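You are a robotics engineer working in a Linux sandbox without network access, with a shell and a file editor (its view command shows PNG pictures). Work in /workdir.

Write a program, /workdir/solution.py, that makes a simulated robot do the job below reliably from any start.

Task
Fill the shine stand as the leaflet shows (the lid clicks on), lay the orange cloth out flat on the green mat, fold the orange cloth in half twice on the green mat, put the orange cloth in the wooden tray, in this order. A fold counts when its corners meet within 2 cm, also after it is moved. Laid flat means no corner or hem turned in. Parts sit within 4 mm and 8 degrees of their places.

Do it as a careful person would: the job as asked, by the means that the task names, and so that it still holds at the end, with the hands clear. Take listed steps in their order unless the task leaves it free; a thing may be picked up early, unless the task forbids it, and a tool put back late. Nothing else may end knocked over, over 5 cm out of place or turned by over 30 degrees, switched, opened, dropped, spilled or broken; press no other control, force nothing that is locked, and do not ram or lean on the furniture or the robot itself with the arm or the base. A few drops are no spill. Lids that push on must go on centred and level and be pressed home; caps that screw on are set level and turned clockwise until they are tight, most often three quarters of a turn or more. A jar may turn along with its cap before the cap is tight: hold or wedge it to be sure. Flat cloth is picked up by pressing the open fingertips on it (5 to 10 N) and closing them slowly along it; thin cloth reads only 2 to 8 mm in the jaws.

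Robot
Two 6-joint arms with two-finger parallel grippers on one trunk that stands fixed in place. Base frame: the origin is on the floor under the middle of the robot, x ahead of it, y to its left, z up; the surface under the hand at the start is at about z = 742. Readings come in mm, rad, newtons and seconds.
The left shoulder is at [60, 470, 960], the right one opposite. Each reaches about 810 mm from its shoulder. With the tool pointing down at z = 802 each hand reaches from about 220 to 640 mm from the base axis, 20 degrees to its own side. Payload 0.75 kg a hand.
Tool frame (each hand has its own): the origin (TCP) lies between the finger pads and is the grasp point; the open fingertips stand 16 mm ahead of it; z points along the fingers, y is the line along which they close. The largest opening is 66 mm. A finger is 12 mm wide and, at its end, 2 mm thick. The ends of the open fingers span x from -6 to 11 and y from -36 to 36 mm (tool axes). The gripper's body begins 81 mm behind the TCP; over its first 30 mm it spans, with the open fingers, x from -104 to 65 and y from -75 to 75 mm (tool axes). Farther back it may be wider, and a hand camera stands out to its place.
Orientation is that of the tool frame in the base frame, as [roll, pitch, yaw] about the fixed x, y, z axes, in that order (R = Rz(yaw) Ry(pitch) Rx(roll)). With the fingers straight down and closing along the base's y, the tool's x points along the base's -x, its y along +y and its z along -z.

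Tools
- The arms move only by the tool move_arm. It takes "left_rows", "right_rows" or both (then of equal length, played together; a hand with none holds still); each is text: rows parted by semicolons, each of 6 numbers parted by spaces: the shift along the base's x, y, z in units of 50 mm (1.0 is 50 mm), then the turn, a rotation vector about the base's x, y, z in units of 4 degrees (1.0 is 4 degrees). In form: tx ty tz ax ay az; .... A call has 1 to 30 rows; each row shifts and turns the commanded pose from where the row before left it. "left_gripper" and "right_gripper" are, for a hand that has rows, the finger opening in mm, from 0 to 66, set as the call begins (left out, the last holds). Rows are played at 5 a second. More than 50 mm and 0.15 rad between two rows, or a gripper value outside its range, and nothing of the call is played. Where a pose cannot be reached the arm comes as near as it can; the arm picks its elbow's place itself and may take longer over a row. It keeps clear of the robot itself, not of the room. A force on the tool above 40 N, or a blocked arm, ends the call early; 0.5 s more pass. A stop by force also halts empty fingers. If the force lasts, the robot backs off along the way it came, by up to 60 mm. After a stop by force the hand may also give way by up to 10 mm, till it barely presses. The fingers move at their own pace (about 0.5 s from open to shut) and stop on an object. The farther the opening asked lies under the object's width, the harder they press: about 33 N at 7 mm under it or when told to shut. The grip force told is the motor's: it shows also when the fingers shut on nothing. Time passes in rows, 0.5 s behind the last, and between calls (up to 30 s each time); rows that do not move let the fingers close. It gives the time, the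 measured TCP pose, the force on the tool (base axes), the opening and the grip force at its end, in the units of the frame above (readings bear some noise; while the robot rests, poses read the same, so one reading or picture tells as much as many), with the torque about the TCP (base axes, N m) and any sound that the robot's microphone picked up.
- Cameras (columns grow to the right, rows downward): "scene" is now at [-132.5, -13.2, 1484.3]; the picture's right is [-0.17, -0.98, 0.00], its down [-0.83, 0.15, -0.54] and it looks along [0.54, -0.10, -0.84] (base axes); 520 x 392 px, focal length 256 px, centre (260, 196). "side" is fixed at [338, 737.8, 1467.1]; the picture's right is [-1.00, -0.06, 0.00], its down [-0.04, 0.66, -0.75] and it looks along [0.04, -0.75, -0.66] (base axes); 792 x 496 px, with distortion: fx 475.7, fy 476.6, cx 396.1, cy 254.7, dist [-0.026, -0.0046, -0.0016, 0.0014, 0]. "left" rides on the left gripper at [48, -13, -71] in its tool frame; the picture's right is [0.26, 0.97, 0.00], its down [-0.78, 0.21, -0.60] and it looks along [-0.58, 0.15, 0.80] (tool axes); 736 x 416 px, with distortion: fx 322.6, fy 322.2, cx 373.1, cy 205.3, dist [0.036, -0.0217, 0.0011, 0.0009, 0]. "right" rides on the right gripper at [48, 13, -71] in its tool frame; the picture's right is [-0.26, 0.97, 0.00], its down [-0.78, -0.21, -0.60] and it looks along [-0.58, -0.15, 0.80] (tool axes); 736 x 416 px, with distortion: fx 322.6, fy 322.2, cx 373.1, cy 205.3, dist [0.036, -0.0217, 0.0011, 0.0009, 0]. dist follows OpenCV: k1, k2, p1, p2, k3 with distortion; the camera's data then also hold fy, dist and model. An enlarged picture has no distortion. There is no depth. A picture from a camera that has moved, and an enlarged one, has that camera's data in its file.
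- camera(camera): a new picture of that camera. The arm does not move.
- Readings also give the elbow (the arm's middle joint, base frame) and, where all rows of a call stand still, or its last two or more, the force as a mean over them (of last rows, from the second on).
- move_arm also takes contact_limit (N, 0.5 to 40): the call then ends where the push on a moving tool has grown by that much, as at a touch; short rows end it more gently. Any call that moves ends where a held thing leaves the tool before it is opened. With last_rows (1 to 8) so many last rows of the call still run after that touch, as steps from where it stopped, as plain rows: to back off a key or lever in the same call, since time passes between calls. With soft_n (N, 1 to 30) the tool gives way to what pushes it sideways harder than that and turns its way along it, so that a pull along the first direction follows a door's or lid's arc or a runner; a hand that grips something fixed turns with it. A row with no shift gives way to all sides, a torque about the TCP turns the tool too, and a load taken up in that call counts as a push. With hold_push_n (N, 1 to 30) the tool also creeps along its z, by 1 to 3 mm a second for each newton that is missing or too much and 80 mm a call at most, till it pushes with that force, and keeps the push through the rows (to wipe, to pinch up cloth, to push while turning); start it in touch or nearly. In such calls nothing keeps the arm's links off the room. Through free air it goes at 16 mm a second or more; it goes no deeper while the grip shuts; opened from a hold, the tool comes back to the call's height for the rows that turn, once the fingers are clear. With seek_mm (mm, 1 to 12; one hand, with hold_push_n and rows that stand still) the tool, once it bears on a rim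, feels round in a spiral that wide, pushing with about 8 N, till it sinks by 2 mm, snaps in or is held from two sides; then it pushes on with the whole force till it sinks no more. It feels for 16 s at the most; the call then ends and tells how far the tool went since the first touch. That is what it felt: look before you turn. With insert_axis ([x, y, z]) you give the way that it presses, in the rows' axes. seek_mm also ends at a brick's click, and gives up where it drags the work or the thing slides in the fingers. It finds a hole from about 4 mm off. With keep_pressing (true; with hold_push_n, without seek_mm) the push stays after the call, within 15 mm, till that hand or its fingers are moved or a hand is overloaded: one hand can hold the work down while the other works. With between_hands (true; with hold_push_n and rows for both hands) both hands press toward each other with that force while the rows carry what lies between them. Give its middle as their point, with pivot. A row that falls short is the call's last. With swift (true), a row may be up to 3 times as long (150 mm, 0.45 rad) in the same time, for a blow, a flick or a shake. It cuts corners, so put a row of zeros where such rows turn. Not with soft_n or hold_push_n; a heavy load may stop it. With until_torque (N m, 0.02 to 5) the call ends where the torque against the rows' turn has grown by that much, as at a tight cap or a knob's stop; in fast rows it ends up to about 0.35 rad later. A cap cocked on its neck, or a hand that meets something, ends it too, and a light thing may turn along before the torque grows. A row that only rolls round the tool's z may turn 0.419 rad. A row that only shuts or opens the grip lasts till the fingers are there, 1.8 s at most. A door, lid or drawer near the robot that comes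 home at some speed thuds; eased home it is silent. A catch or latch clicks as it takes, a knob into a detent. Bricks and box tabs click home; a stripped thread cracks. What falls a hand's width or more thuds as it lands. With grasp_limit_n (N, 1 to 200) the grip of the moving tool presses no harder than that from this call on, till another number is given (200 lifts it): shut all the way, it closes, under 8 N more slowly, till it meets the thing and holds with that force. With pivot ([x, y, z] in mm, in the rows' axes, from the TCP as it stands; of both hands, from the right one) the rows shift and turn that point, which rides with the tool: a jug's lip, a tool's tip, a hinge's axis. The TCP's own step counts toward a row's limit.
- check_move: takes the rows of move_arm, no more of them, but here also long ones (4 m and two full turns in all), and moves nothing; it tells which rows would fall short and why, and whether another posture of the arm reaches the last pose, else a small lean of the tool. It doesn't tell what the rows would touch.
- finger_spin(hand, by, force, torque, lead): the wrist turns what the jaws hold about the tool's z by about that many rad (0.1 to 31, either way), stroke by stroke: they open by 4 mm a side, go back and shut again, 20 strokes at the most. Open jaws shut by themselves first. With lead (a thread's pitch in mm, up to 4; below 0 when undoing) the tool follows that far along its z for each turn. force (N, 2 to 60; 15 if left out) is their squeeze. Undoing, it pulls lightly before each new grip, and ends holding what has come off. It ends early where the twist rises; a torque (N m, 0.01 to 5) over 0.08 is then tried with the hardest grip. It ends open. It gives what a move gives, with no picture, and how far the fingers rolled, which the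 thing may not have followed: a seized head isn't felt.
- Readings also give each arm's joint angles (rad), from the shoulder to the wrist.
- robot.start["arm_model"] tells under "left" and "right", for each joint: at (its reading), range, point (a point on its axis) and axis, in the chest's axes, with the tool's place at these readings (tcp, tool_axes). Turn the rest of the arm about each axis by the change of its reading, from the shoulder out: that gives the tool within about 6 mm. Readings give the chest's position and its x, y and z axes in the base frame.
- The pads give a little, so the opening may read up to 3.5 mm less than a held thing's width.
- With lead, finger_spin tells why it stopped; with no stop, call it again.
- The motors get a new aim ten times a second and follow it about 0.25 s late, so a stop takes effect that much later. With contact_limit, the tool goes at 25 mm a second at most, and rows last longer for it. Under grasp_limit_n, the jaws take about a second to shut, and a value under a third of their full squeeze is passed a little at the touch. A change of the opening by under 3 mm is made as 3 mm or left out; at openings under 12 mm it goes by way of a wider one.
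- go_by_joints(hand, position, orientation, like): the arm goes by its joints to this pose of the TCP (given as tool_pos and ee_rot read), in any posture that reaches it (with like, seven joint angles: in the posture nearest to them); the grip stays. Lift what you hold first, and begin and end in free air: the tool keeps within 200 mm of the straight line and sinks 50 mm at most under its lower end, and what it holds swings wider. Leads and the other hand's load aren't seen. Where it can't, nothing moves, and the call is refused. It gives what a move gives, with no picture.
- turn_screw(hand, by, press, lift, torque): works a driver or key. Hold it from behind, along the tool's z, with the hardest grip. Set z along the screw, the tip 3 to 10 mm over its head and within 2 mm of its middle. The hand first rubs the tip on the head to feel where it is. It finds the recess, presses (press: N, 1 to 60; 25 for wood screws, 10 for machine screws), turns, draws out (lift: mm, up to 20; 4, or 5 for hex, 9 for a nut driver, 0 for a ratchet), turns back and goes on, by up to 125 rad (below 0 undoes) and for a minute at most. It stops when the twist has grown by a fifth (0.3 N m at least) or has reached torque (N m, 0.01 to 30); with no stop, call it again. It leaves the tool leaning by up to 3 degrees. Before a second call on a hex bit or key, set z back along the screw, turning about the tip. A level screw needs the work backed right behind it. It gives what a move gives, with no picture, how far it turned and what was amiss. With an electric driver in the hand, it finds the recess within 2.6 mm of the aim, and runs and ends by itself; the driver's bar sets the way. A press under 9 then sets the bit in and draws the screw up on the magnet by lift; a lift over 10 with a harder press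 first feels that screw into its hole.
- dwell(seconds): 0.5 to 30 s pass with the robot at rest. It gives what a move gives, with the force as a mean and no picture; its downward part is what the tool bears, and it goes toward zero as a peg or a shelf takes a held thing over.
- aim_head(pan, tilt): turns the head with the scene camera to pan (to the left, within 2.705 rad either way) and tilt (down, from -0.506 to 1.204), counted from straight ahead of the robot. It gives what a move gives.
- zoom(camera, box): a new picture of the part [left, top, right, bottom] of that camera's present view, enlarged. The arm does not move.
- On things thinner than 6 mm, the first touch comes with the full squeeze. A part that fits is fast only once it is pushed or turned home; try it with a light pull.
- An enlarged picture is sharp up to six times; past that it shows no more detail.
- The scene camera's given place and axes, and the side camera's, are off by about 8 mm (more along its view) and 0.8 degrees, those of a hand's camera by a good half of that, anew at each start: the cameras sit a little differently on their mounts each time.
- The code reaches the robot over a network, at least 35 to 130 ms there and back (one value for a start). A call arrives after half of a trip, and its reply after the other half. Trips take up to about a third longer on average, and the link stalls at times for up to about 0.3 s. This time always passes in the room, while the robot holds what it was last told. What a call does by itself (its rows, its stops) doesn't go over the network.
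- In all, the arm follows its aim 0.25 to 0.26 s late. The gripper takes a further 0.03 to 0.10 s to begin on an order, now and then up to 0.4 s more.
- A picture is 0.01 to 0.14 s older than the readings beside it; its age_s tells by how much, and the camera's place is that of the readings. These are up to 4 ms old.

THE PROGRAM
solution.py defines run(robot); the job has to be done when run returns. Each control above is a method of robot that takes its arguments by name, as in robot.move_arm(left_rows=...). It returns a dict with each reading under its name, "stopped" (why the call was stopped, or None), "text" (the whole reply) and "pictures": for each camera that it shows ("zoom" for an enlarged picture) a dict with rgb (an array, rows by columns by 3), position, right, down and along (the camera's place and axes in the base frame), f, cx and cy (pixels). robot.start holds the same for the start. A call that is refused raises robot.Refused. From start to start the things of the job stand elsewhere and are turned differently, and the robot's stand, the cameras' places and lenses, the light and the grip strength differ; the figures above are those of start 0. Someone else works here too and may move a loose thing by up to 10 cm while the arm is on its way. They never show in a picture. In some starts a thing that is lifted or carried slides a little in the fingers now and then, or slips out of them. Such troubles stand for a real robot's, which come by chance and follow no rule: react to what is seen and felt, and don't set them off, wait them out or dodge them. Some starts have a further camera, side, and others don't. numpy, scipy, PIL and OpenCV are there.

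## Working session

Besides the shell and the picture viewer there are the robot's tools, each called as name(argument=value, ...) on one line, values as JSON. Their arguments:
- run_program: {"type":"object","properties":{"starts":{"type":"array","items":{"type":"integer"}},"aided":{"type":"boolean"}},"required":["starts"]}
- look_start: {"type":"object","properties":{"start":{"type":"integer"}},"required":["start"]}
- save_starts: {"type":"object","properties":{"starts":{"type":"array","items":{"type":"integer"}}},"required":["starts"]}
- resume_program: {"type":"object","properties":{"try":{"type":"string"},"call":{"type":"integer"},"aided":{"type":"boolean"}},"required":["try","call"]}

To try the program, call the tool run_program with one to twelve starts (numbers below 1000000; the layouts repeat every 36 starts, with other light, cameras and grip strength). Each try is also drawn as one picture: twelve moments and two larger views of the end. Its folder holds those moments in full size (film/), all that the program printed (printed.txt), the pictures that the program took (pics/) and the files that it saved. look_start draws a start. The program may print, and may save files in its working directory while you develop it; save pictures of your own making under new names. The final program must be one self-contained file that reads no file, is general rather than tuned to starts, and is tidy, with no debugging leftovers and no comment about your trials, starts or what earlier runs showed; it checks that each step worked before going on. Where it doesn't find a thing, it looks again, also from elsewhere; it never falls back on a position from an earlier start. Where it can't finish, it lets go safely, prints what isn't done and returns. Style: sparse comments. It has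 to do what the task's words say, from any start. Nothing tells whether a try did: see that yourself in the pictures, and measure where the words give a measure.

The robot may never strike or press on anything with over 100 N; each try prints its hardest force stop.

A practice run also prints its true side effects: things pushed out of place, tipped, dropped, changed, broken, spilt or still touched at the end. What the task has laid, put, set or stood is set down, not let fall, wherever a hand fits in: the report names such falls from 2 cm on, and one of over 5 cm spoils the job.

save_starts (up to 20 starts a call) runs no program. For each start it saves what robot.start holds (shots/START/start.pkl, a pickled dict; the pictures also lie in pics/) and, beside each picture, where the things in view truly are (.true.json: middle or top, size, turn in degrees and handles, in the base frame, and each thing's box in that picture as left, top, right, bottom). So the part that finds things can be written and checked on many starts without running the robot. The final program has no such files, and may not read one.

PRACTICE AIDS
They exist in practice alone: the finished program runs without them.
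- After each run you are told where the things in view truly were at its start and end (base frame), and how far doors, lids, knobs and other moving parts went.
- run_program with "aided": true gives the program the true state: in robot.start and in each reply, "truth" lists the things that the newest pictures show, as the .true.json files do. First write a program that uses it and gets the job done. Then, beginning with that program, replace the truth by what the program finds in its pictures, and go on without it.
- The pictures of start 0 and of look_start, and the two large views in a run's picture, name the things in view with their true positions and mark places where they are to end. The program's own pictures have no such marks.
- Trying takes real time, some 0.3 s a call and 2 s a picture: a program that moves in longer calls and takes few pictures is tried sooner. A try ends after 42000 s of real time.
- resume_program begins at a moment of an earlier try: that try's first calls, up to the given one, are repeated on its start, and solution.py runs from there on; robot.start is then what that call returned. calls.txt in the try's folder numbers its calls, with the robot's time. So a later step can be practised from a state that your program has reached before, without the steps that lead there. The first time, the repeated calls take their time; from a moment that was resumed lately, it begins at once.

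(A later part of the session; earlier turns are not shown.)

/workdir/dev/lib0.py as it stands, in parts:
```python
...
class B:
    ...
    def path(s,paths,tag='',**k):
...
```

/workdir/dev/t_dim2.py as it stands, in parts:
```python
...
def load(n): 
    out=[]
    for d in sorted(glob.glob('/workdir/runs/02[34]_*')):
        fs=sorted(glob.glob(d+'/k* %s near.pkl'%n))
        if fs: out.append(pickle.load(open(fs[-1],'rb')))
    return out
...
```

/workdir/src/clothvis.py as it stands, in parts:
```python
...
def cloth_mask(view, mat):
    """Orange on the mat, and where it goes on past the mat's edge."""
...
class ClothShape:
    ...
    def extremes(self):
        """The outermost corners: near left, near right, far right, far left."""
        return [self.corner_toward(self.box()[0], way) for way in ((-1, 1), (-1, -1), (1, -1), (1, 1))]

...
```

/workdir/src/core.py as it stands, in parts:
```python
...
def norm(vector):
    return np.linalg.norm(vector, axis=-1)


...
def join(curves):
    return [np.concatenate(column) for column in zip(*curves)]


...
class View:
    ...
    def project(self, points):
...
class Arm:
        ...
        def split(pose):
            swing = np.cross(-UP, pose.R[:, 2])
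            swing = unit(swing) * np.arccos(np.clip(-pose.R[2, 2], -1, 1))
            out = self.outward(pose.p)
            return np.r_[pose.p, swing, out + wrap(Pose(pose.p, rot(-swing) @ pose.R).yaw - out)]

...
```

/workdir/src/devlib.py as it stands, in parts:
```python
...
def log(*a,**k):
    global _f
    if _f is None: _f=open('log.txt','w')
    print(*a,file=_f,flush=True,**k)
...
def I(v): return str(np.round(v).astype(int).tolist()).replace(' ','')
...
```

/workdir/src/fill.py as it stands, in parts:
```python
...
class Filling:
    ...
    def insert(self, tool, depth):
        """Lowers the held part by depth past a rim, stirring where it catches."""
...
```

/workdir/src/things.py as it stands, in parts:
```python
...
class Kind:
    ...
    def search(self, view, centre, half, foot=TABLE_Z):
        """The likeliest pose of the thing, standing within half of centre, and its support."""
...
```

```bash
cd /workdir && grep -n "^def \|^class \|^[A-Z_, ]* = " src/calib.py src/things.py && cat dev/fill024.py && cat dev/rep.py && cat dev/grid.py && cat dev/dry.py
```

```text
src/calib.py:6:MAT_HALF, GRID_PITCH, GRID_HALF = 220.0, 20.0, 200.0
src/calib.py:8:FINGER_EDGES = [((7.5, 32.95, 16.28), (0.8, 32.88, 16.19), 6),
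src/calib.py:13:def misfit(view, points, pixels, normals):
src/calib.py:17:def match_grid(view, mat, reach):
src/calib.py:36:def fit_grid(view, mat, reaches):
src/calib.py:49:def green_square(view):
src/calib.py:59:def find_mat(rig):
src/calib.py:88:def align_by_colour(arm, shots, fingers, head, mat):
src/calib.py:115:def finger_edges(opening):
src/calib.py:121:def finger_mask(view, opening):
src/calib.py:133:def hand_view(rig, arm):
src/calib.py:139:def fit_fingers(arm, views):
src/calib.py:156:def fit_arm(arm, shots, head, mat):
src/calib.py:184:def calibrate_hands(rig, mat):
src/calib.py:209:def recentre(rig, mat):
src/things.py:7:DARK, LIGHT, BLUE, YELLOW, RED = np.array([[-0.2, -0.3, -0.3], [0, 0.2, 0.7], [-0.6, 0, 0.6], [0.4, 0.3, -0.7],
src/things.py:11:def lathe(*rings, at=(0, 0)):
src/things.py:16:def slab(half_x, half_y, low, high, rounding=0.0, at=(0, 0)):
src/things.py:23:def log_colours(rgb):
src/things.py:27:def silhouette(view, pose, pieces):
src/things.py:47:def match_edges(view, colours, pose, pieces, reach):
src/things.py:60:def fit_pose(views, pieces, pose, spread, reaches=(6, 3, 1.5, 0.8), pivot=(0, 0, 0)):
src/things.py:86:def level_grid(centre, half, z):
src/things.py:90:def shades(view):
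src/things.py:98:class Patch:
src/things.py:118:class Kind:
src/things.py:143:TIN = Kind("wax tin", (0, 0), 26, 29,
src/things.py:146:LID = Kind("tin lid", (0, 0), 27, 10,
src/things.py:149:BRUSH = Kind("brush", (52, 14), 3, 30,
src/things.py:152:BOTTLE = Kind("bottle", (0, 0), 16, 70,
src/things.py:157:DAUBER = Kind("dauber", (0, 0), 13, 106,
src/things.py:163:STAND_TOP, BUSH_TOP = 18.0, 38.0
src/things.py:164:TIN_POCKET, BOTTLE_POCKET, SLOT, BUSH = (-24.4, 50.1), (-24.4, -45.0), (35.6, 25.0), (35.5, -66.3)
src/things.py:165:STAND = Kind("shine stand", (65, 90), 0, STAND_TOP,
src/things.py:172:TRAY = Kind("wooden tray", (128, 114), 0, 26,
src/things.py:177:def find_plate(view, centre, half):
import sys; sys.path.insert(0,'/workdir/src')
from fill import *
def run(robot):
    rig,mat=begin(robot); f=Filling(rig,mat); f.find_stand()
    try:
        for p in f.parts:
            if not any(f.put(p) for _ in range(4)): raise Trouble('not put '+p.kind.name)
        log('ALL FILLED')
    except Trouble as e: log('TROUBLE',e)
    rig.head_view(f.stand.p+30*UP,250)
    checkpoint(rig,mat,'filled')
"compact report of a run: NL-FL (and NR-FR) by stage"
import glob,re,sys,numpy as np
J=lambda v:','.join(map(str,v))
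for d in sorted(glob.glob('/workdir/runs/%s_*'%sys.argv[1]),key=lambda d:int(d.split('start')[-1])):
    out=[]
    for l in open(d+'/log.txt'):
        w=l.split(); m=re.search(r'\[\[.*?\]\]',l); c=m and np.array(eval(m.group(0)))
        if l.startswith('RESULT flat'): out.append('flat %s %s'%(w[2],w[3]))
        elif l.startswith('NOTE flat'): out.append('z%d e%d'%(c[:,2].max(),np.abs(c[:,:2]).max()))
        elif l.startswith('RESULT f1'): out.append('F1 %s (%s|%s)'%(w[5],J(c[0]),J(c[1])))
        elif l.startswith(('NOTE turn','TR t0')): out.append('%s %s'%(w[1],J((c[3]-c[0])[:2])))
        elif l.startswith('TR held'): out.append('held %s %s %s'%(w[2],J((c[0]-c[1])[::2]),w[-1]))
        elif l.startswith('RESULT f2'): out.append('F2 %s (%s)'%(w[5],'|'.join(J(p[:2]) for p in c)))
        elif l.startswith('TR s2'): s2=c; out.append('jaw %s'%w[-1][:-1])
        elif l.startswith('RESULT stow'): out.append('END %s dy %s'%(w[5],J(((c-c[0])-(s2-s2[0]))[1:,1])))
        elif l.startswith(('TROUBLE','STOP','REFUSED','SAY')) or l.startswith('TEXT') and 'close' not in l and 'heard' not in l: out.append('!'+l.strip()[:70])
    print(d.split('start')[-1]+':',*out,sep='  ')
"grid.py RUN W name... : a row per name, a column per start"
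import cv2,numpy as np,sys,glob,os,re
ds=sorted(sum([glob.glob('/workdir/runs/%s*'%r) for r in sys.argv[1].split(',')],[]),key=lambda d:list(map(int,re.findall(r'\d+',d)))); W=int(sys.argv[2]); rows=[]
for k in sys.argv[3:]:
    R=[]
    for d in ds:
        f=f'{d}/v_{k}.png'; a=cv2.imread(f) if os.path.exists(f) else None
        if a is not None:
            if a.shape[1]==736: a=np.rot90(a[0:330,240:570],1 if k in('over','set','out') else -1)
            a=cv2.resize(a,(W,W*a.shape[0]//a.shape[1]),interpolation=cv2.INTER_AREA); cv2.putText(a,d.split('start')[-1]+' '+k,(2,12),0,.45,(255,255,255))
        R.append(a)
    h=max([len(a) for a in R if a is not None],default=1); rows.append(np.hstack([np.zeros((h,W,3),np.uint8) if a is None else a for a in R]))
cv2.imwrite('/workdir/tmp/v.png',np.vstack(rows))
"kinematic dry run of Folding steps"
import sys,pickle; sys.path.insert(0,'/workdir/src')
import cloth,devlib
from cloth import *
from scipy.spatial import cKDTree
np.set_printoptions(precision=2)
B=Solid(Pose([-120,0,0]),(300,700),0,870)
class Poly(ClothShape):
    def __init__(s,pts):
        p=np.array([at_height(q,MAT_Z) for q in pts]+[at_height(pts[0],MAT_Z)]); run=np.r_[0,np.cumsum(norm(np.diff(p,axis=0)))]
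        s.edge=np.stack([np.interp(np.arange(0,run[-1]),run,c) for c in p.T],-1); s.centre=s.edge.mean(0); s.corners=s.extremes(); s.view=type('V',(),dict(pose=Pose([-132,-13,1484])))
    def still_in(s,*a): return True
def setup(path='047_start2/turn',verbose=False):
    rig,ex=pickle.load(open('/workdir/runs/%s.pkl'%path,'rb')); mat=ex['mat']; virtual_stand(mat); n=[0]
    def play(self,paths,grip=None,**k):
        n[0]+=1; out=[]; line=[f for f in __import__('inspect').stack() if f.frame.f_locals.get('self').__class__.__name__=='Folding'][0].lineno
        for a,ps in paths.items():
            if grip is not None: a.opening=max(3,grip[a] if isinstance(grip,dict) else grip)
            q=np.array([a.joints_for(p) for p in [a.aim]+ps]); m=np.minimum(q-a.limits[:,0],a.limits[:,1]-q).min(0)
            span=max(norm(p.p-p.R[:,2]*HAND-a.shoulder-a.calibration[12:]) for p in ps)
            if m.min()<.03 or verbose: out.append('%s j%d margin %.2f'%(a.side,m.argmin()+1,m.min()))
            if np.abs(q[:,4]).min()<.25: out.append('%s singular %.2f'%(a.side,np.abs(q[:,4]).min()))
            if np.abs(np.diff(q,axis=0)).max()>.4: out.append('%s step %.2f'%(a.side,np.abs(np.diff(q,axis=0)).max()))
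            if span>597: out.append('%s span %.0f'%(a.side,span))
        c=[]
        for i in range(len(ps)):
            l,r=[(paths[a][i] if a in paths else a.aim).apply(hand_points(a.opening)) for a in self.arms]; b=np.r_[l,r]
            c.append([cKDTree(l).query(r,distance_upper_bound=99)[0].min(),B.distance(b).min(),min(S.distance(b).min() for S in VS),b[:,2].min()-MAT_Z])
        for name,v,lim in zip(('gap','body','stand','low'),np.min(c,0),(8,0,20,-3)):
            if v<lim or verbose: out.append('%s %.0f'%(name,v))
        if out: print('line',line,*out,sep='  ')
        for a,ps in paths.items(): a.aim=ps[-1]; a.joints=a.joints_for(ps[-1])
        return True
    def jump(self,a,pose,cocked=False): a.cocked=cocked; a.aim=pose; a.joints=a.joints_for(pose); return play(self,{a:[pose]})
    Rig.play=play; Rig.jump=jump; Rig.head_view=lambda *a:None
    for k in ('note','snap','st','log','sidesnap','keep'): setattr(cloth,k,lambda *a,**k:None)
    cloth.true_corners=lambda f:f.right.pose.apply(np.tile([3,0,-18.],(4,1)))
    Folding.dev=lambda *a,**k:None
    return Folding(rig,mat)
def rect(x,y,w,h): return Poly([(x,y),(x+w,y),(x+w,y+h),(x,y+h)])
if __name__=='__main__':
    P.update(eval('dict(%s)'%(sys.argv[1:] or [''])[0]))
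    for mx in P.get('mx',(445,545)):
      for my in P.get('my',(-100,-150,-200)):
        print('MAT',mx,my); f=setup(verbose=P.get('v')); f.mat=Pose([mx,my,MAT_Z]); virtual_stand(f.mat); y=.5*my-80
        seq=iter([None,rect(352,y+4,300,160),rect(418,min(y+12,my-25)-25,150,175),None,None]); f.see=lambda *a:next(seq)
        f.turn(rect(277,min(-60,my+50)-150,175,300))
        f.fold_again(rect(376,y,305,175))
        f.find_tray=lambda:f.mat@Pose([-30,-350,0]); f.face_tray(rect(418,min(y+12,my-25)-25,155,178)); f.stow(rect(min(mx-30,460)-89,min(-45,my+120)-77,178,155))
```

```bash
cd /workdir && python3 dev/grid.py 070_start6,070_start8,070_start15,070_start16,070_start4 380 flat fold1 up t1 t3 held && grep -h "^TR\|^NOTE\|^shut\|^lift" runs/070_start6/log.txt | cut -c1-200
```

```text
shut 14 l 4.8 0.8 0.1 F2 -3 11 o2.4 r 0.3 0.5 0.2 F0 0 11 o2.4
lift 15 l 4.4 1.9 1.7 F4 -4 -2 o2.4 r 0.9 1.0 0.4 F0 1 -3 o2.4
NOTE flat FL,FR,NR,NL [[143,148,2],[139,-143,1],[-212,-150,1],[-206,140,1]] seen 
shut 31 l 0.4 1.3 0.0 F-1 2 11 o2.4 r -0.2 0.6 0.2 F1 -1 12 o2.4
lift 32 l 0.9 0.7 1.0 F1 0 -4 o2.2 r 1.6 3.7 1.6 F0 0 -4 o2.4
NOTE lay1 FL,FR,NR,NL [[-53,160,1],[-55,-131,1],[182,-143,146],[183,146,148]] seen [[-53,160],[-55,-131]]
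NOTE fold1 FL,FR,NR,NL [[-184,199,1],[-184,-93,1],[-182,-105,2],[-185,190,2]] seen 
NOTE turn FL,FR,NR,NL [[-119,-25,1],[172,-37,1],[184,-35,2],[-110,-26,2]] seen 
shut 65 l -4.2 -3.9 -0.9 F2 -3 10 o8.4
lift 66 l -3.7 -4.3 -0.1 F0 -2 -2 o8.1
TR t0 [[1,2,1],[290,4,1],[302,8,2],[9,4,3]] tip [45,57,3] lag [-2,2,0] F [1,1,12] [8.1, 0.0]
TR span 152 47
TR t1 [[-2,0,1],[290,4,1],[302,8,2],[6,1,3]] tip [59,98,27] lag [0,0,-1] F [-3,-4,2] [8.4, 55.6]
TR t2 [[-2,0,1],[290,5,1],[301,8,2],[9,13,31]] tip [52,40,31] lag [0,1,1] F [2,4,-4] [8.1, 55.6]
TR t3 [[-2,0,1],[290,5,1],[301,8,2],[3,12,15]] tip [27,42,27] lag [2,-1,0] F [-3,-1,2] [8.1, 55.6]
TR held [54,39] [[27,-35,17],[11,-2,18]] 1.9
NOTE held FL,FR,NR,NL [[-2,0,1],[290,5,1],[301,8,2],[14,20,27]] seen 
TR hang [[-127,167,163],[-65,78,16],[-64,43,27],[-94,-20,300]]
NOTE apex FL,FR,NR,NL [[82,114,10],[-5,55,4],[25,4,11],[174,-49,122]] seen 
NOTE fold2 FL,FR,NR,NL [[77,126,9],[-4,55,4],[36,-1,7],[32,10,4]] seen 
NOTE face FL,FR,NR,NL [[8,53,7],[-89,128,4],[-136,79,4],[-127,86,3]] seen 
TR s0 [[41,71,7],[-32,171,4],[-91,136,3],[-80,141,2]] tip [2,-1,13] lag [3,-1,1] F [-7,-5,5] [0.0, 25.7]
TR s1 [[41,72,7],[-32,171,4],[-91,136,3],[-80,141,2]] tip [2,25,13] lag [2,-1,0] F [-6,-4,4] [0.0, 25.7]
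TR s2 [[41,72,7],[-32,171,4],[-91,136,3],[-80,141,2]] tip [2,28,13] lag [2,1,0] F [-5,-3,4] [0.0, 3.2]
TR tow xy 146 3d 146 [[45,34,8],[-37,117,43],[-83,103,10],[-81,107,22]]
```

View /workdir/tmp/v.png

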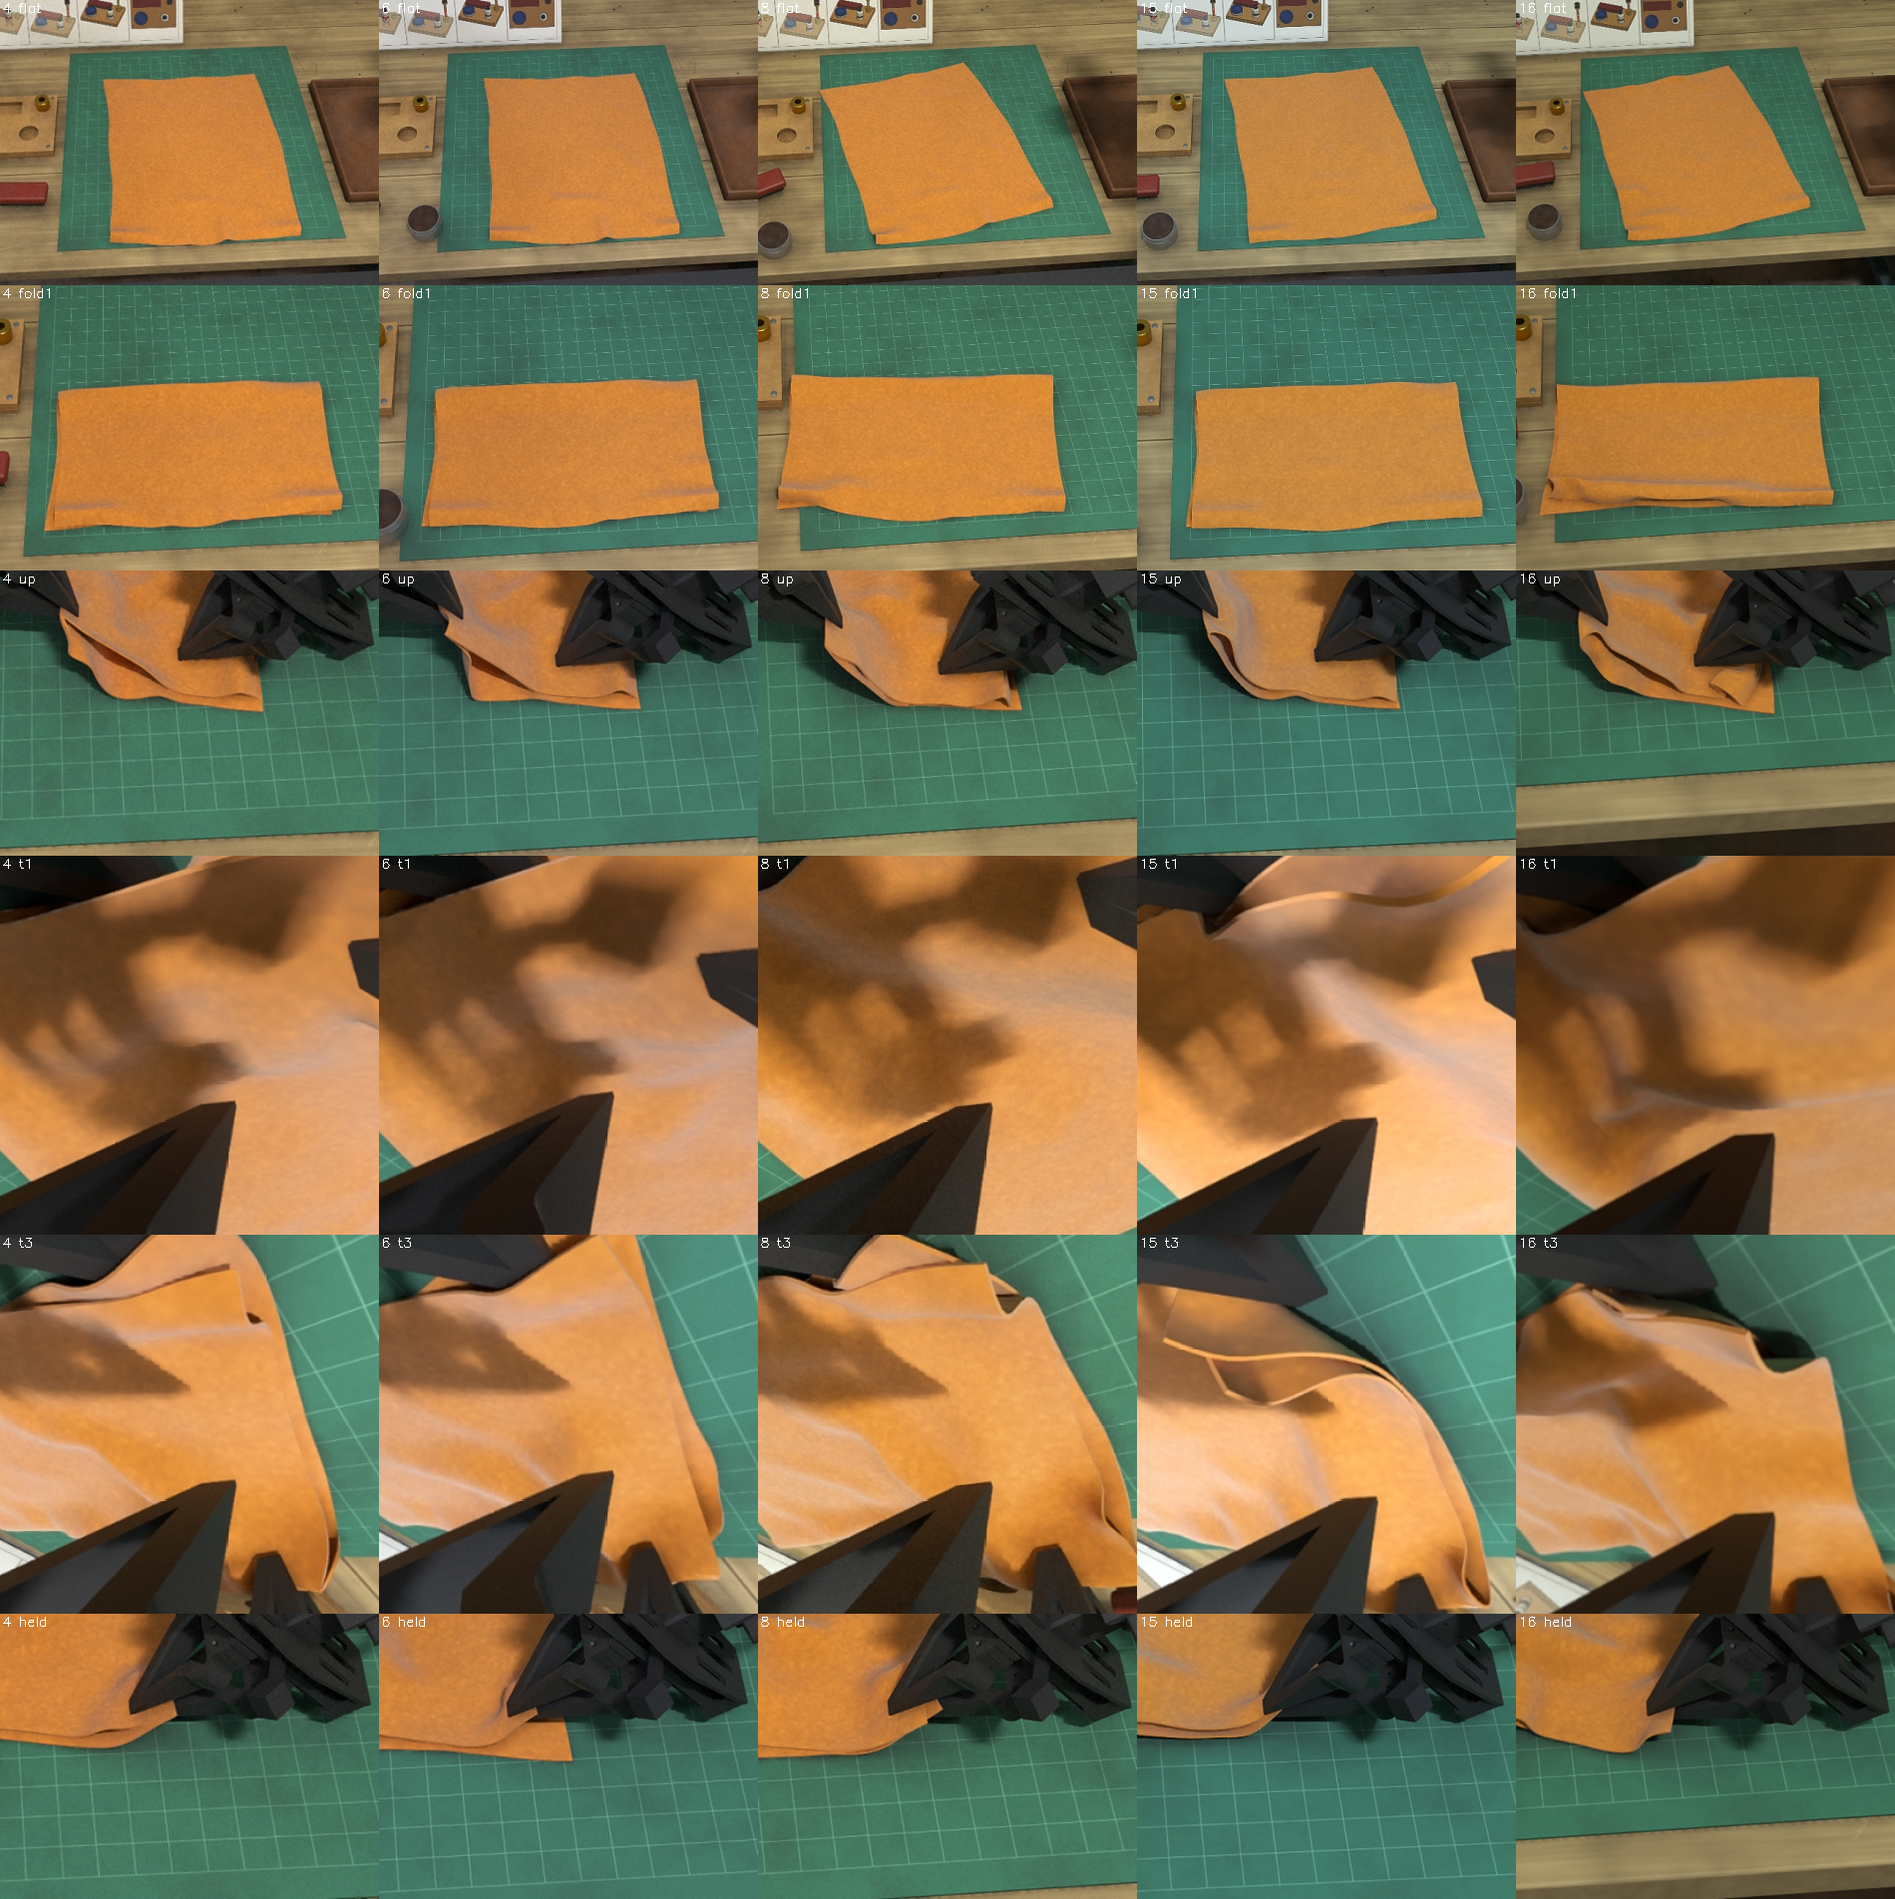

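```bash
cd /workdir && cat > dev/loss.py <<'E'
import glob,re,sys,numpy as np
J=lambda v:','.join(map(str,v))
for d in sorted(glob.glob('/workdir/runs/%s_*'%sys.argv[1]),key=lambda d:int(d.split('start')[-1])):
    out=[]
    for l in open(d+'/log.txt'):
        w=l.split(); m=re.search(r'\[\[.*?\]\]',l); c=m and np.array(eval(m.group(0)))
        if l.startswith(('NOTE turn','NOTE held','TR hang','NOTE apex','NOTE fold2')): out.append('%s R%s L%s'%(w[1],J(c[2]-c[1]),J(c[3]-c[0]))+(' FR'+J(c[1]) if w[1] in('apex','fold2') else ''))
    print(d.split('start')[-1]+':',*out,sep=' | ')
E
python3 dev/loss.py 070; python3 dev/loss.py 069; python3 dev/grid.py 070_start2,070_start3,070_start4,070_start5,070_start9 380 hang apex fold2
```

```text
2: | turn R7,-8,0 L11,-2,1 | held R8,-8,0 L5,11,-3 | hang R7,-2,-5 L5,9,1 | apex R11,-8,0 L3,10,0 FR3,8,4 | fold2 R12,-7,0 L9,10,4 FR4,8,1
3: | turn R12,5,2 L10,3,2 | held R11,5,1 L2,15,-4 | hang R5,4,-6 L5,13,0 | apex R17,-5,1 L4,13,1 FR3,6,4 | fold2 R17,-6,0 L6,15,3 FR3,6,1
4: | turn R10,5,1 L11,2,2 | held R10,5,1 L3,14,-8 | hang R1,6,-5 L3,15,-1 | apex R10,-3,-1 L4,15,-1 FR0,3,2 | fold2 R10,-2,0 L3,14,4 FR6,1,1
5: | turn R8,-1,1 L8,2,2 | held R9,-2,1 L4,6,-2 | hang R-2,-5,-3 L6,7,0 | apex R18,-9,3 L6,5,-1 FR-1,9,1 | fold2 R17,-9,0 L9,7,3 FR0,9,1
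6: | turn R12,2,1 L9,-1,1 | held R11,3,1 L16,20,26 | hang R1,-35,11 L33,-187,137 | apex R30,-51,7 L92,-163,112 FR-5,55,4 | fold2 R40,-56,3 L-45,-116,-5 FR-4,55,4
8: | turn R2,-14,0 L2,8,4 | held R2,-17,0 L-7,9,-5 | hang R4,-21,9 L-5,10,1 | apex R35,-29,8 L-5,9,0 FR4,11,1 | fold2 R35,-30,8 L-2,13,2 FR3,13,1
9: | turn R11,-5,1 L7,-1,1 | held R11,-3,1 L7,11,-5 | hang R6,4,-7 L9,11,-2 | apex R13,-5,0 L9,12,-2 FR2,5,4 | fold2 R12,-5,-1 L19,10,3 FR4,4,2
12: | turn R10,-2,0 L12,-1,0 | held R9,-1,0 L9,7,-1 | hang R8,1,-3 L10,6,-1 | apex R14,-5,0 L11,7,0 FR3,4,5 | fold2 R13,-5,0 L13,8,4 FR3,4,1
15: | turn R10,-3,0 L6,-2,1 | held R10,-3,0 L-1,7,-6 | hang R4,-1,-5 L4,10,-3 | apex R6,-5,-1 L5,11,-3 FR-1,6,4 | fold2 R6,-4,-1 L7,11,3 FR3,2,2
16: | turn R7,-1,2 L11,15,11 | held R2,-11,0 L-33,11,-3 | hang R-8,-15,9 L-31,13,13 | apex R26,-16,8 L-30,13,13 FR3,10,1 | fold2 R27,-18,0 L-29,15,9 FR1,8,1
1: | turn R12,0,1 L10,3,2 | held R11,0,0 L6,9,0 | hang R1,2,-8 L9,5,0 | apex R12,-5,0 L8,5,0 FR-4,5,4 | fold2 R11,-5,0 L12,4,4 FR3,3,1
2: | turn R13,5,1 L11,1,2 | held R9,4,1 L19,35,-25 | hang R39,127,-34 L3,75,-128 | apex R-41,168,14 L9,108,-146 FR8,-3,1 | fold2 R-42,169,13 L144,98,-1 FR8,-3,1
3: | turn R7,-7,0 L9,0,2
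4: | turn R13,4,1 L11,4,2 | held R12,5,1 L8,7,0 | hang R1,10,-8 L9,6,1 | apex R1,0,-2 L9,6,1 FR2,1,4 | fold2 R1,0,-2 L10,6,3 FR10,-1,3
8: | turn R11,-3,0 L8,4,2 | held R11,-3,0 L4,9,-4 | hang R3,0,-3 L5,9,-1 | apex R9,-6,0 L5,9,-1 FR5,5,3 | fold2 R9,-6,0 L8,12,3 FR5,5,1
12: | turn R7,-2,1 L7,9,2 | held R6,-2,1 L5,11,-7 | hang R1,9,-5 L5,12,-3 | apex R6,1,-2 L5,12,-2 FR2,0,3 | fold2 R5,1,-2 L4,15,2 FR7,-1,3
15: | turn R10,-3,0 L9,-3,0 | held R7,-4,0 L1,17,-4 | hang R2,3,-3 L5,16,5 | apex R12,-6,-1 L5,16,6 FR0,5,4 | fold2 R12,-6,0 L3,18,4 FR7,4,1
16: | turn R3,-18,0 L13,7,6 | held R5,-20,0 L9,18,-7 | hang R-7,-9,-4 L11,18,-1 | apex R1,-11,3 L10,17,-1 FR5,10,5 | fold2 R1,-12,-1 L7,15,9 FR4,10,3
```

View /workdir/tmp/v.png

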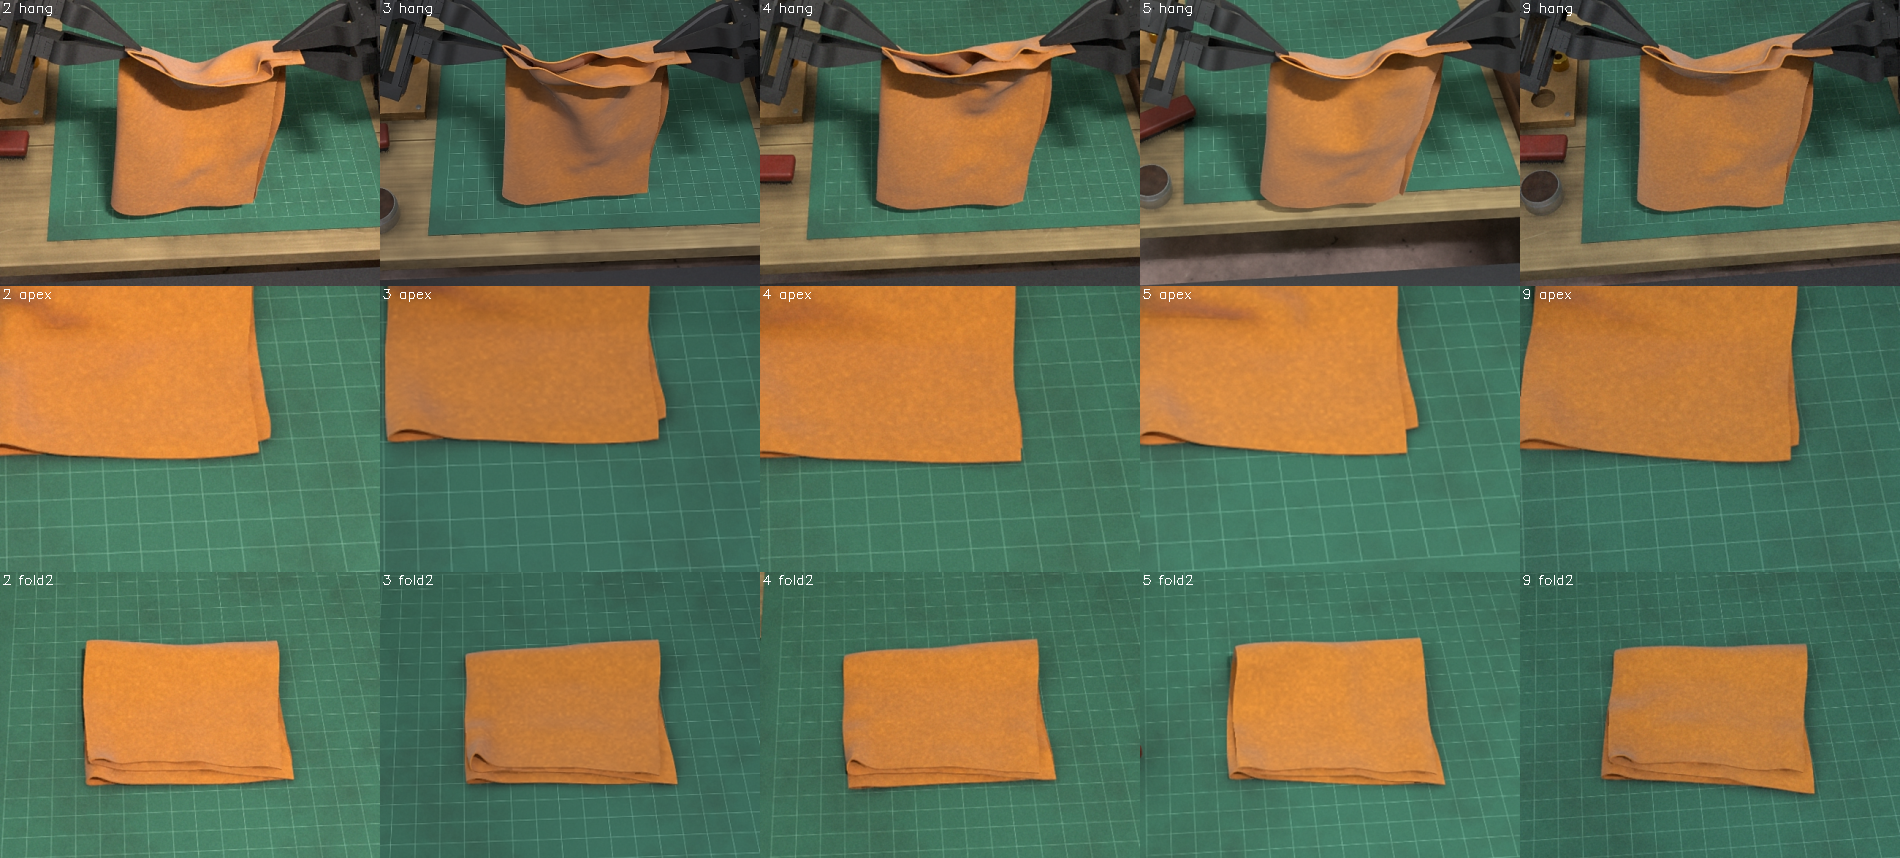

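```bash
cd /workdir && cat > /tmp/c.py <<'E'
import sys,pickle,glob; sys.path.insert(0,'/workdir/src')
from cloth import *
rows=[[],[],[]]
for r,s in (('070',8),('070',16),('069',16),('069',12),('070',5),('070',12)):
    d=glob.glob('/workdir/runs/%s_start%d'%(r,s))[0]
    print([l.strip() for l in open(d+'/log.txt') if l.startswith(('shut','lift'))][:2])
    z=sorted(glob.glob(d+'/pics/*zoom*.png')+glob.glob(d+'/pics/*zoom*.jpg')); a=cv2.imread(z[1]); rows[0].append(cv2.resize(a,(320,240),interpolation=cv2.INTER_AREA))
    v,mat,F,c=pickle.load(open(glob.glob(d+'/k* flat.pkl')[0],'rb'))
    for k,row in ((3,1),(2,2)):
        p=v.project(c[k]+[15,0,0]); rows[row].append(cv2.resize(cv2.getRectSubPix(v.rgb[...,::-1].copy(),(80,60),tuple(map(float,p))),(320,240),interpolation=cv2.INTER_CUBIC))
cv2.imwrite('/workdir/tmp/v.png',np.vstack([np.hstack(r) for r in rows]))
E
cd tmp && python3 /tmp/c.py
```

```text
['shut 13 l 2.4 1.7 -0.4 F5 -5 10 o2.4 r -0.3 1.9 -0.4 F0 0 11 o2.4', 'lift 14 l 2.5 1.8 -0.6 F2 0 -3 o2.3 r -0.4 2.1 -0.3 F1 0 -3 o2.3']
['shut 16 l 3.3 2.3 -0.4 F-1 2 11 o2.3 r -0.6 1.9 -0.4 F2 1 11 o2.3', 'lift 17 l 3.6 3.7 -3.7 F6 -5 -4 o2.1 r -1.0 2.2 0.6 F1 0 -3 o2.3']
['lift 16 l 2.3 5.8 -1.6 F8 -8 -2 o2.1 r 1.5 1.5 -0.8 F0 0 -3 o2.3', 'lift 33 l 0.5 2.9 -2.4 F0 0 -3 o2.9 r 1.9 2.1 1.1 F1 0 -4 o2.3']
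['lift 16 l 1.9 0.8 -1.7 F1 -1 -5 o2.2 r 1.2 0.2 -0.5 F0 0 -5 o2.2', 'lift 33 l 1.2 0.6 -2.3 F0 1 -3 o2.6 r 2.6 1.8 -0.0 F-1 -1 -2 o2.2']
['shut 16 l 3.2 4.0 -1.9 F0 2 10 o2.4 r -0.7 -0.2 -0.4 F-2 0 10 o2.4', 'lift 17 l 3.3 -1.2 1.8 F5 -10 -3 o2.4 r -1.3 -0.7 -0.1 F0 0 -3 o2.4']
['shut 14 l 7.5 2.9 -0.0 F2 -2 10 o2.2 r -0.1 2.5 -0.1 F1 1 13 o2.2', 'lift 15 l 6.9 4.0 -1.4 F3 -5 -3 o2.2 r 2.4 3.7 3.3 F2 2 -2 o2.2']
```

View /workdir/tmp/v.png

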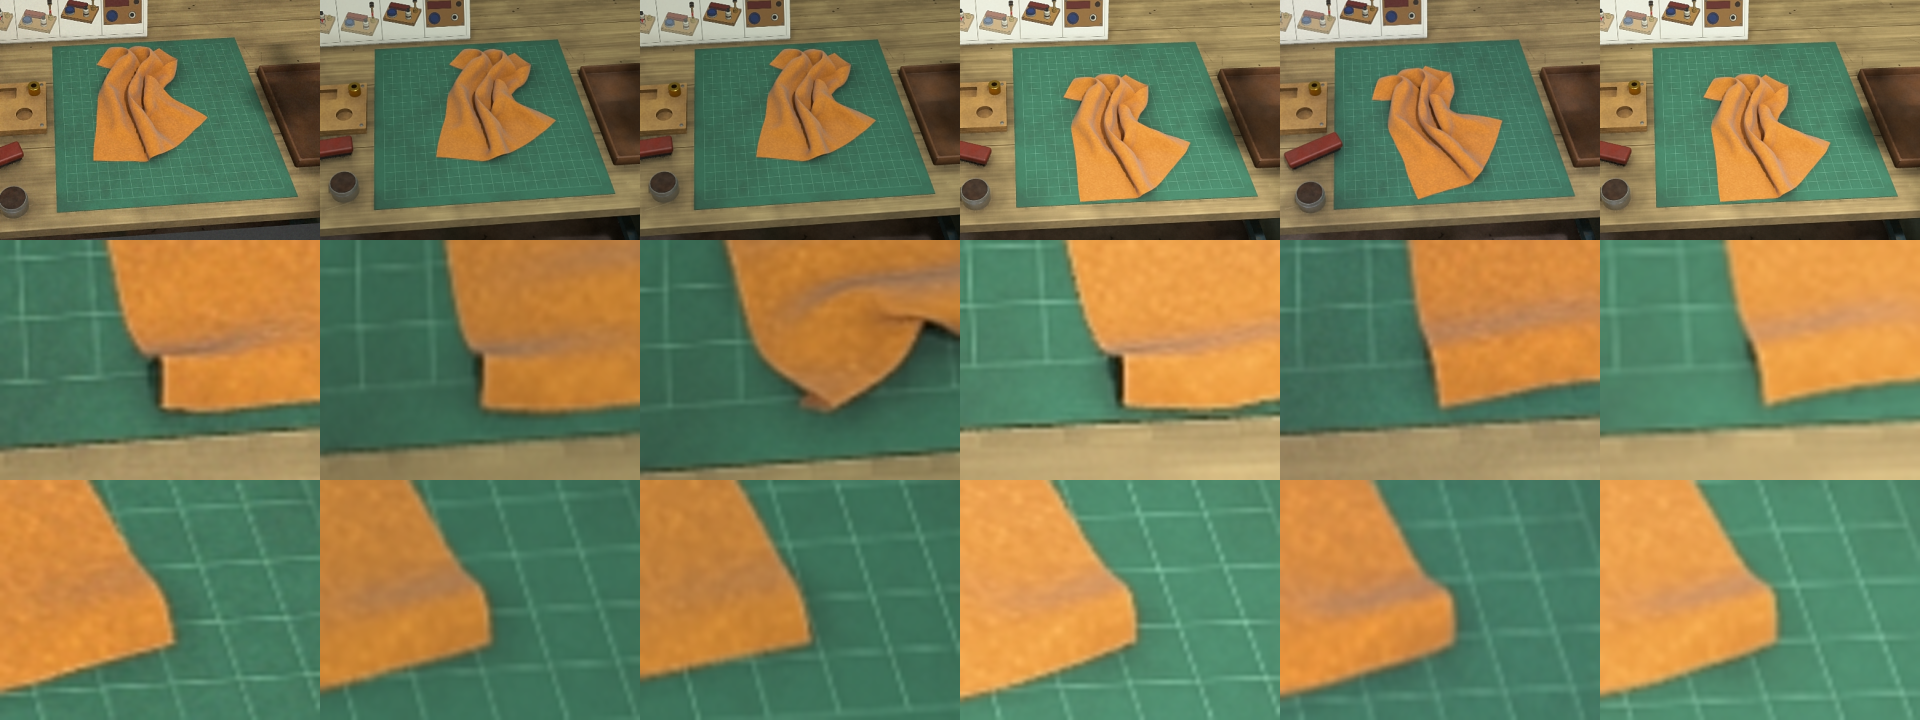

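```bash
cd /workdir && cat > dev/flatfeat.py <<'E'
import sys,pickle,glob; sys.path.insert(0,'/workdir/src')
from cloth import *
for r in sys.argv[1].split(','):
  for d in sorted(glob.glob('/workdir/runs/%s_start*'%r),key=lambda d:int(d.split('start')[-1])):
    for f in sorted(glob.glob(d+'/k* flat*.pkl')):
        v,mat,F,c=pickle.load(open(f,'rb')); s=ClothShape(v,cloth_mask(v,mat)); C=s.extremes(); p=np.array([k.p for k in C]); t=c[::-1]
        kink=[]
        for k in C:
            e=s.edge; w=0
            for side in (-1,1):
                q=e[(k.index+side*np.arange(5,55))%len(e),:2]; q=q-q.mean(0); w=max(w,np.ptp(q@np.linalg.svd(q)[2][1]))
            kink.append(w)
        print(r,d.split('start')[-1],'sides',I(norm(p-np.roll(p,-1,0))),I(norm(t-np.roll(t,-1,0))-norm(p-np.roll(p,-1,0))),'z',I(t[:,2]-742),'ang',I([k.angle*57.3 for k in C]),'kink',I(kink),'A %.3f'%(s.area/290/350))
E
cd tmp && python3 ../dev/flatfeat.py 066,069,070
```

```text
066 1 sides [294,351,291,353] [-3,0,0,-1] z [1,1,1,2] ang [92,87,92,82] kink [1,2,2,2] A 1.007
066 2 sides [294,349,291,350] [-5,-1,1,1] z [1,1,1,2] ang [89,84,94,81] kink [1,3,2,1] A 1.000
066 3 sides [297,347,289,349] [-4,1,0,1] z [1,1,1,2] ang [93,86,95,80] kink [1,3,2,1] A 1.004
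066 4 sides [294,352,294,347] [-3,1,0,0] z [2,1,1,2] ang [93,92,94,80] kink [1,2,2,2] A 1.009
066 5 sides [283,351,291,337] [6,1,0,1] z [9,1,1,2] ang [121,96,93,81] kink [5,4,1,1] A 0.999
066 8 sides [291,339,296,352] [-1,-2,-16,-1] z [1,1,1,2] ang [97,87,113,82] kink [3,3,7,1] A 1.006
066 12 sides [293,348,290,348] [0,0,0,2] z [5,1,1,1] ang [105,93,94,79] kink [3,4,1,2] A 1.012
066 15 sides [295,350,291,351] [-3,1,1,0] z [1,1,1,1] ang [92,87,93,81] kink [2,3,1,2] A 1.007
069 1 sides [292,350,291,353] [-3,0,0,0] z [1,1,1,2] ang [90,91,92,81] kink [2,2,2,2] A 1.005
069 2 sides [295,348,291,350] [-4,0,1,0] z [1,1,1,2] ang [90,88,94,82] kink [1,3,1,2] A 1.003
069 3 sides [296,348,290,350] [-4,0,1,1] z [1,1,1,2] ang [88,86,93,81] kink [1,3,1,1] A 1.005
069 4 sides [291,349,290,351] [-3,0,1,-1] z [1,1,1,2] ang [89,94,94,79] kink [2,3,2,2] A 1.003
069 8 sides [292,352,290,351] [0,1,1,0] z [2,1,1,2] ang [99,86,94,81] kink [3,3,1,2] A 1.008
069 12 sides [290,349,291,346] [0,1,1,1] z [6,1,1,1] ang [114,95,95,80] kink [4,4,2,2] A 1.011
069 15 sides [295,351,291,350] [-1,1,1,1] z [1,1,2,2] ang [93,88,92,81] kink [2,3,1,2] A 1.006
069 16 sides [278,355,291,330] [5,1,1,-6] z [1,1,1,3] ang [91,91,95,81] kink [9,2,1,3] A 0.950
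070 2 sides [288,340,290,348] [0,4,1,1] z [1,1,1,2] ang [90,67,95,82] kink [1,8,2,1] A 0.994
070 3 sides [300,345,290,351] [-5,1,1,1] z [1,1,1,2] ang [89,90,94,80] kink [1,3,2,1] A 1.004
070 4 sides [293,351,292,349] [-2,2,1,0] z [1,1,1,1] ang [96,94,95,80] kink [1,3,2,1] A 1.012
070 5 sides [300,345,291,354] [-5,1,2,0] z [1,1,1,2] ang [90,85,96,82] kink [2,4,1,2] A 1.009
070 6 sides [293,351,289,348] [-3,0,2,1] z [1,1,1,2] ang [93,91,94,82] kink [1,3,2,1] A 1.005
070 8 sides [286,352,288,344] [5,1,1,0] z [7,1,1,2] ang [117,90,94,82] kink [4,3,1,2] A 1.003
070 9 sides [299,346,288,353] [-5,1,1,-1] z [1,1,1,3] ang [87,95,94,81] kink [1,3,2,2] A 1.005
070 12 sides [296,347,294,353] [-3,1,1,2] z [1,1,1,1] ang [94,93,95,81] kink [2,4,2,2] A 1.008
070 15 sides [299,347,290,353] [-4,0,1,1] z [1,1,1,2] ang [88,91,94,79] kink [1,4,2,2] A 1.006
070 16 sides [293,351,289,339] [2,0,1,0] z [6,1,1,3] ang [111,90,94,79] kink [3,5,1,2] A 1.000
```

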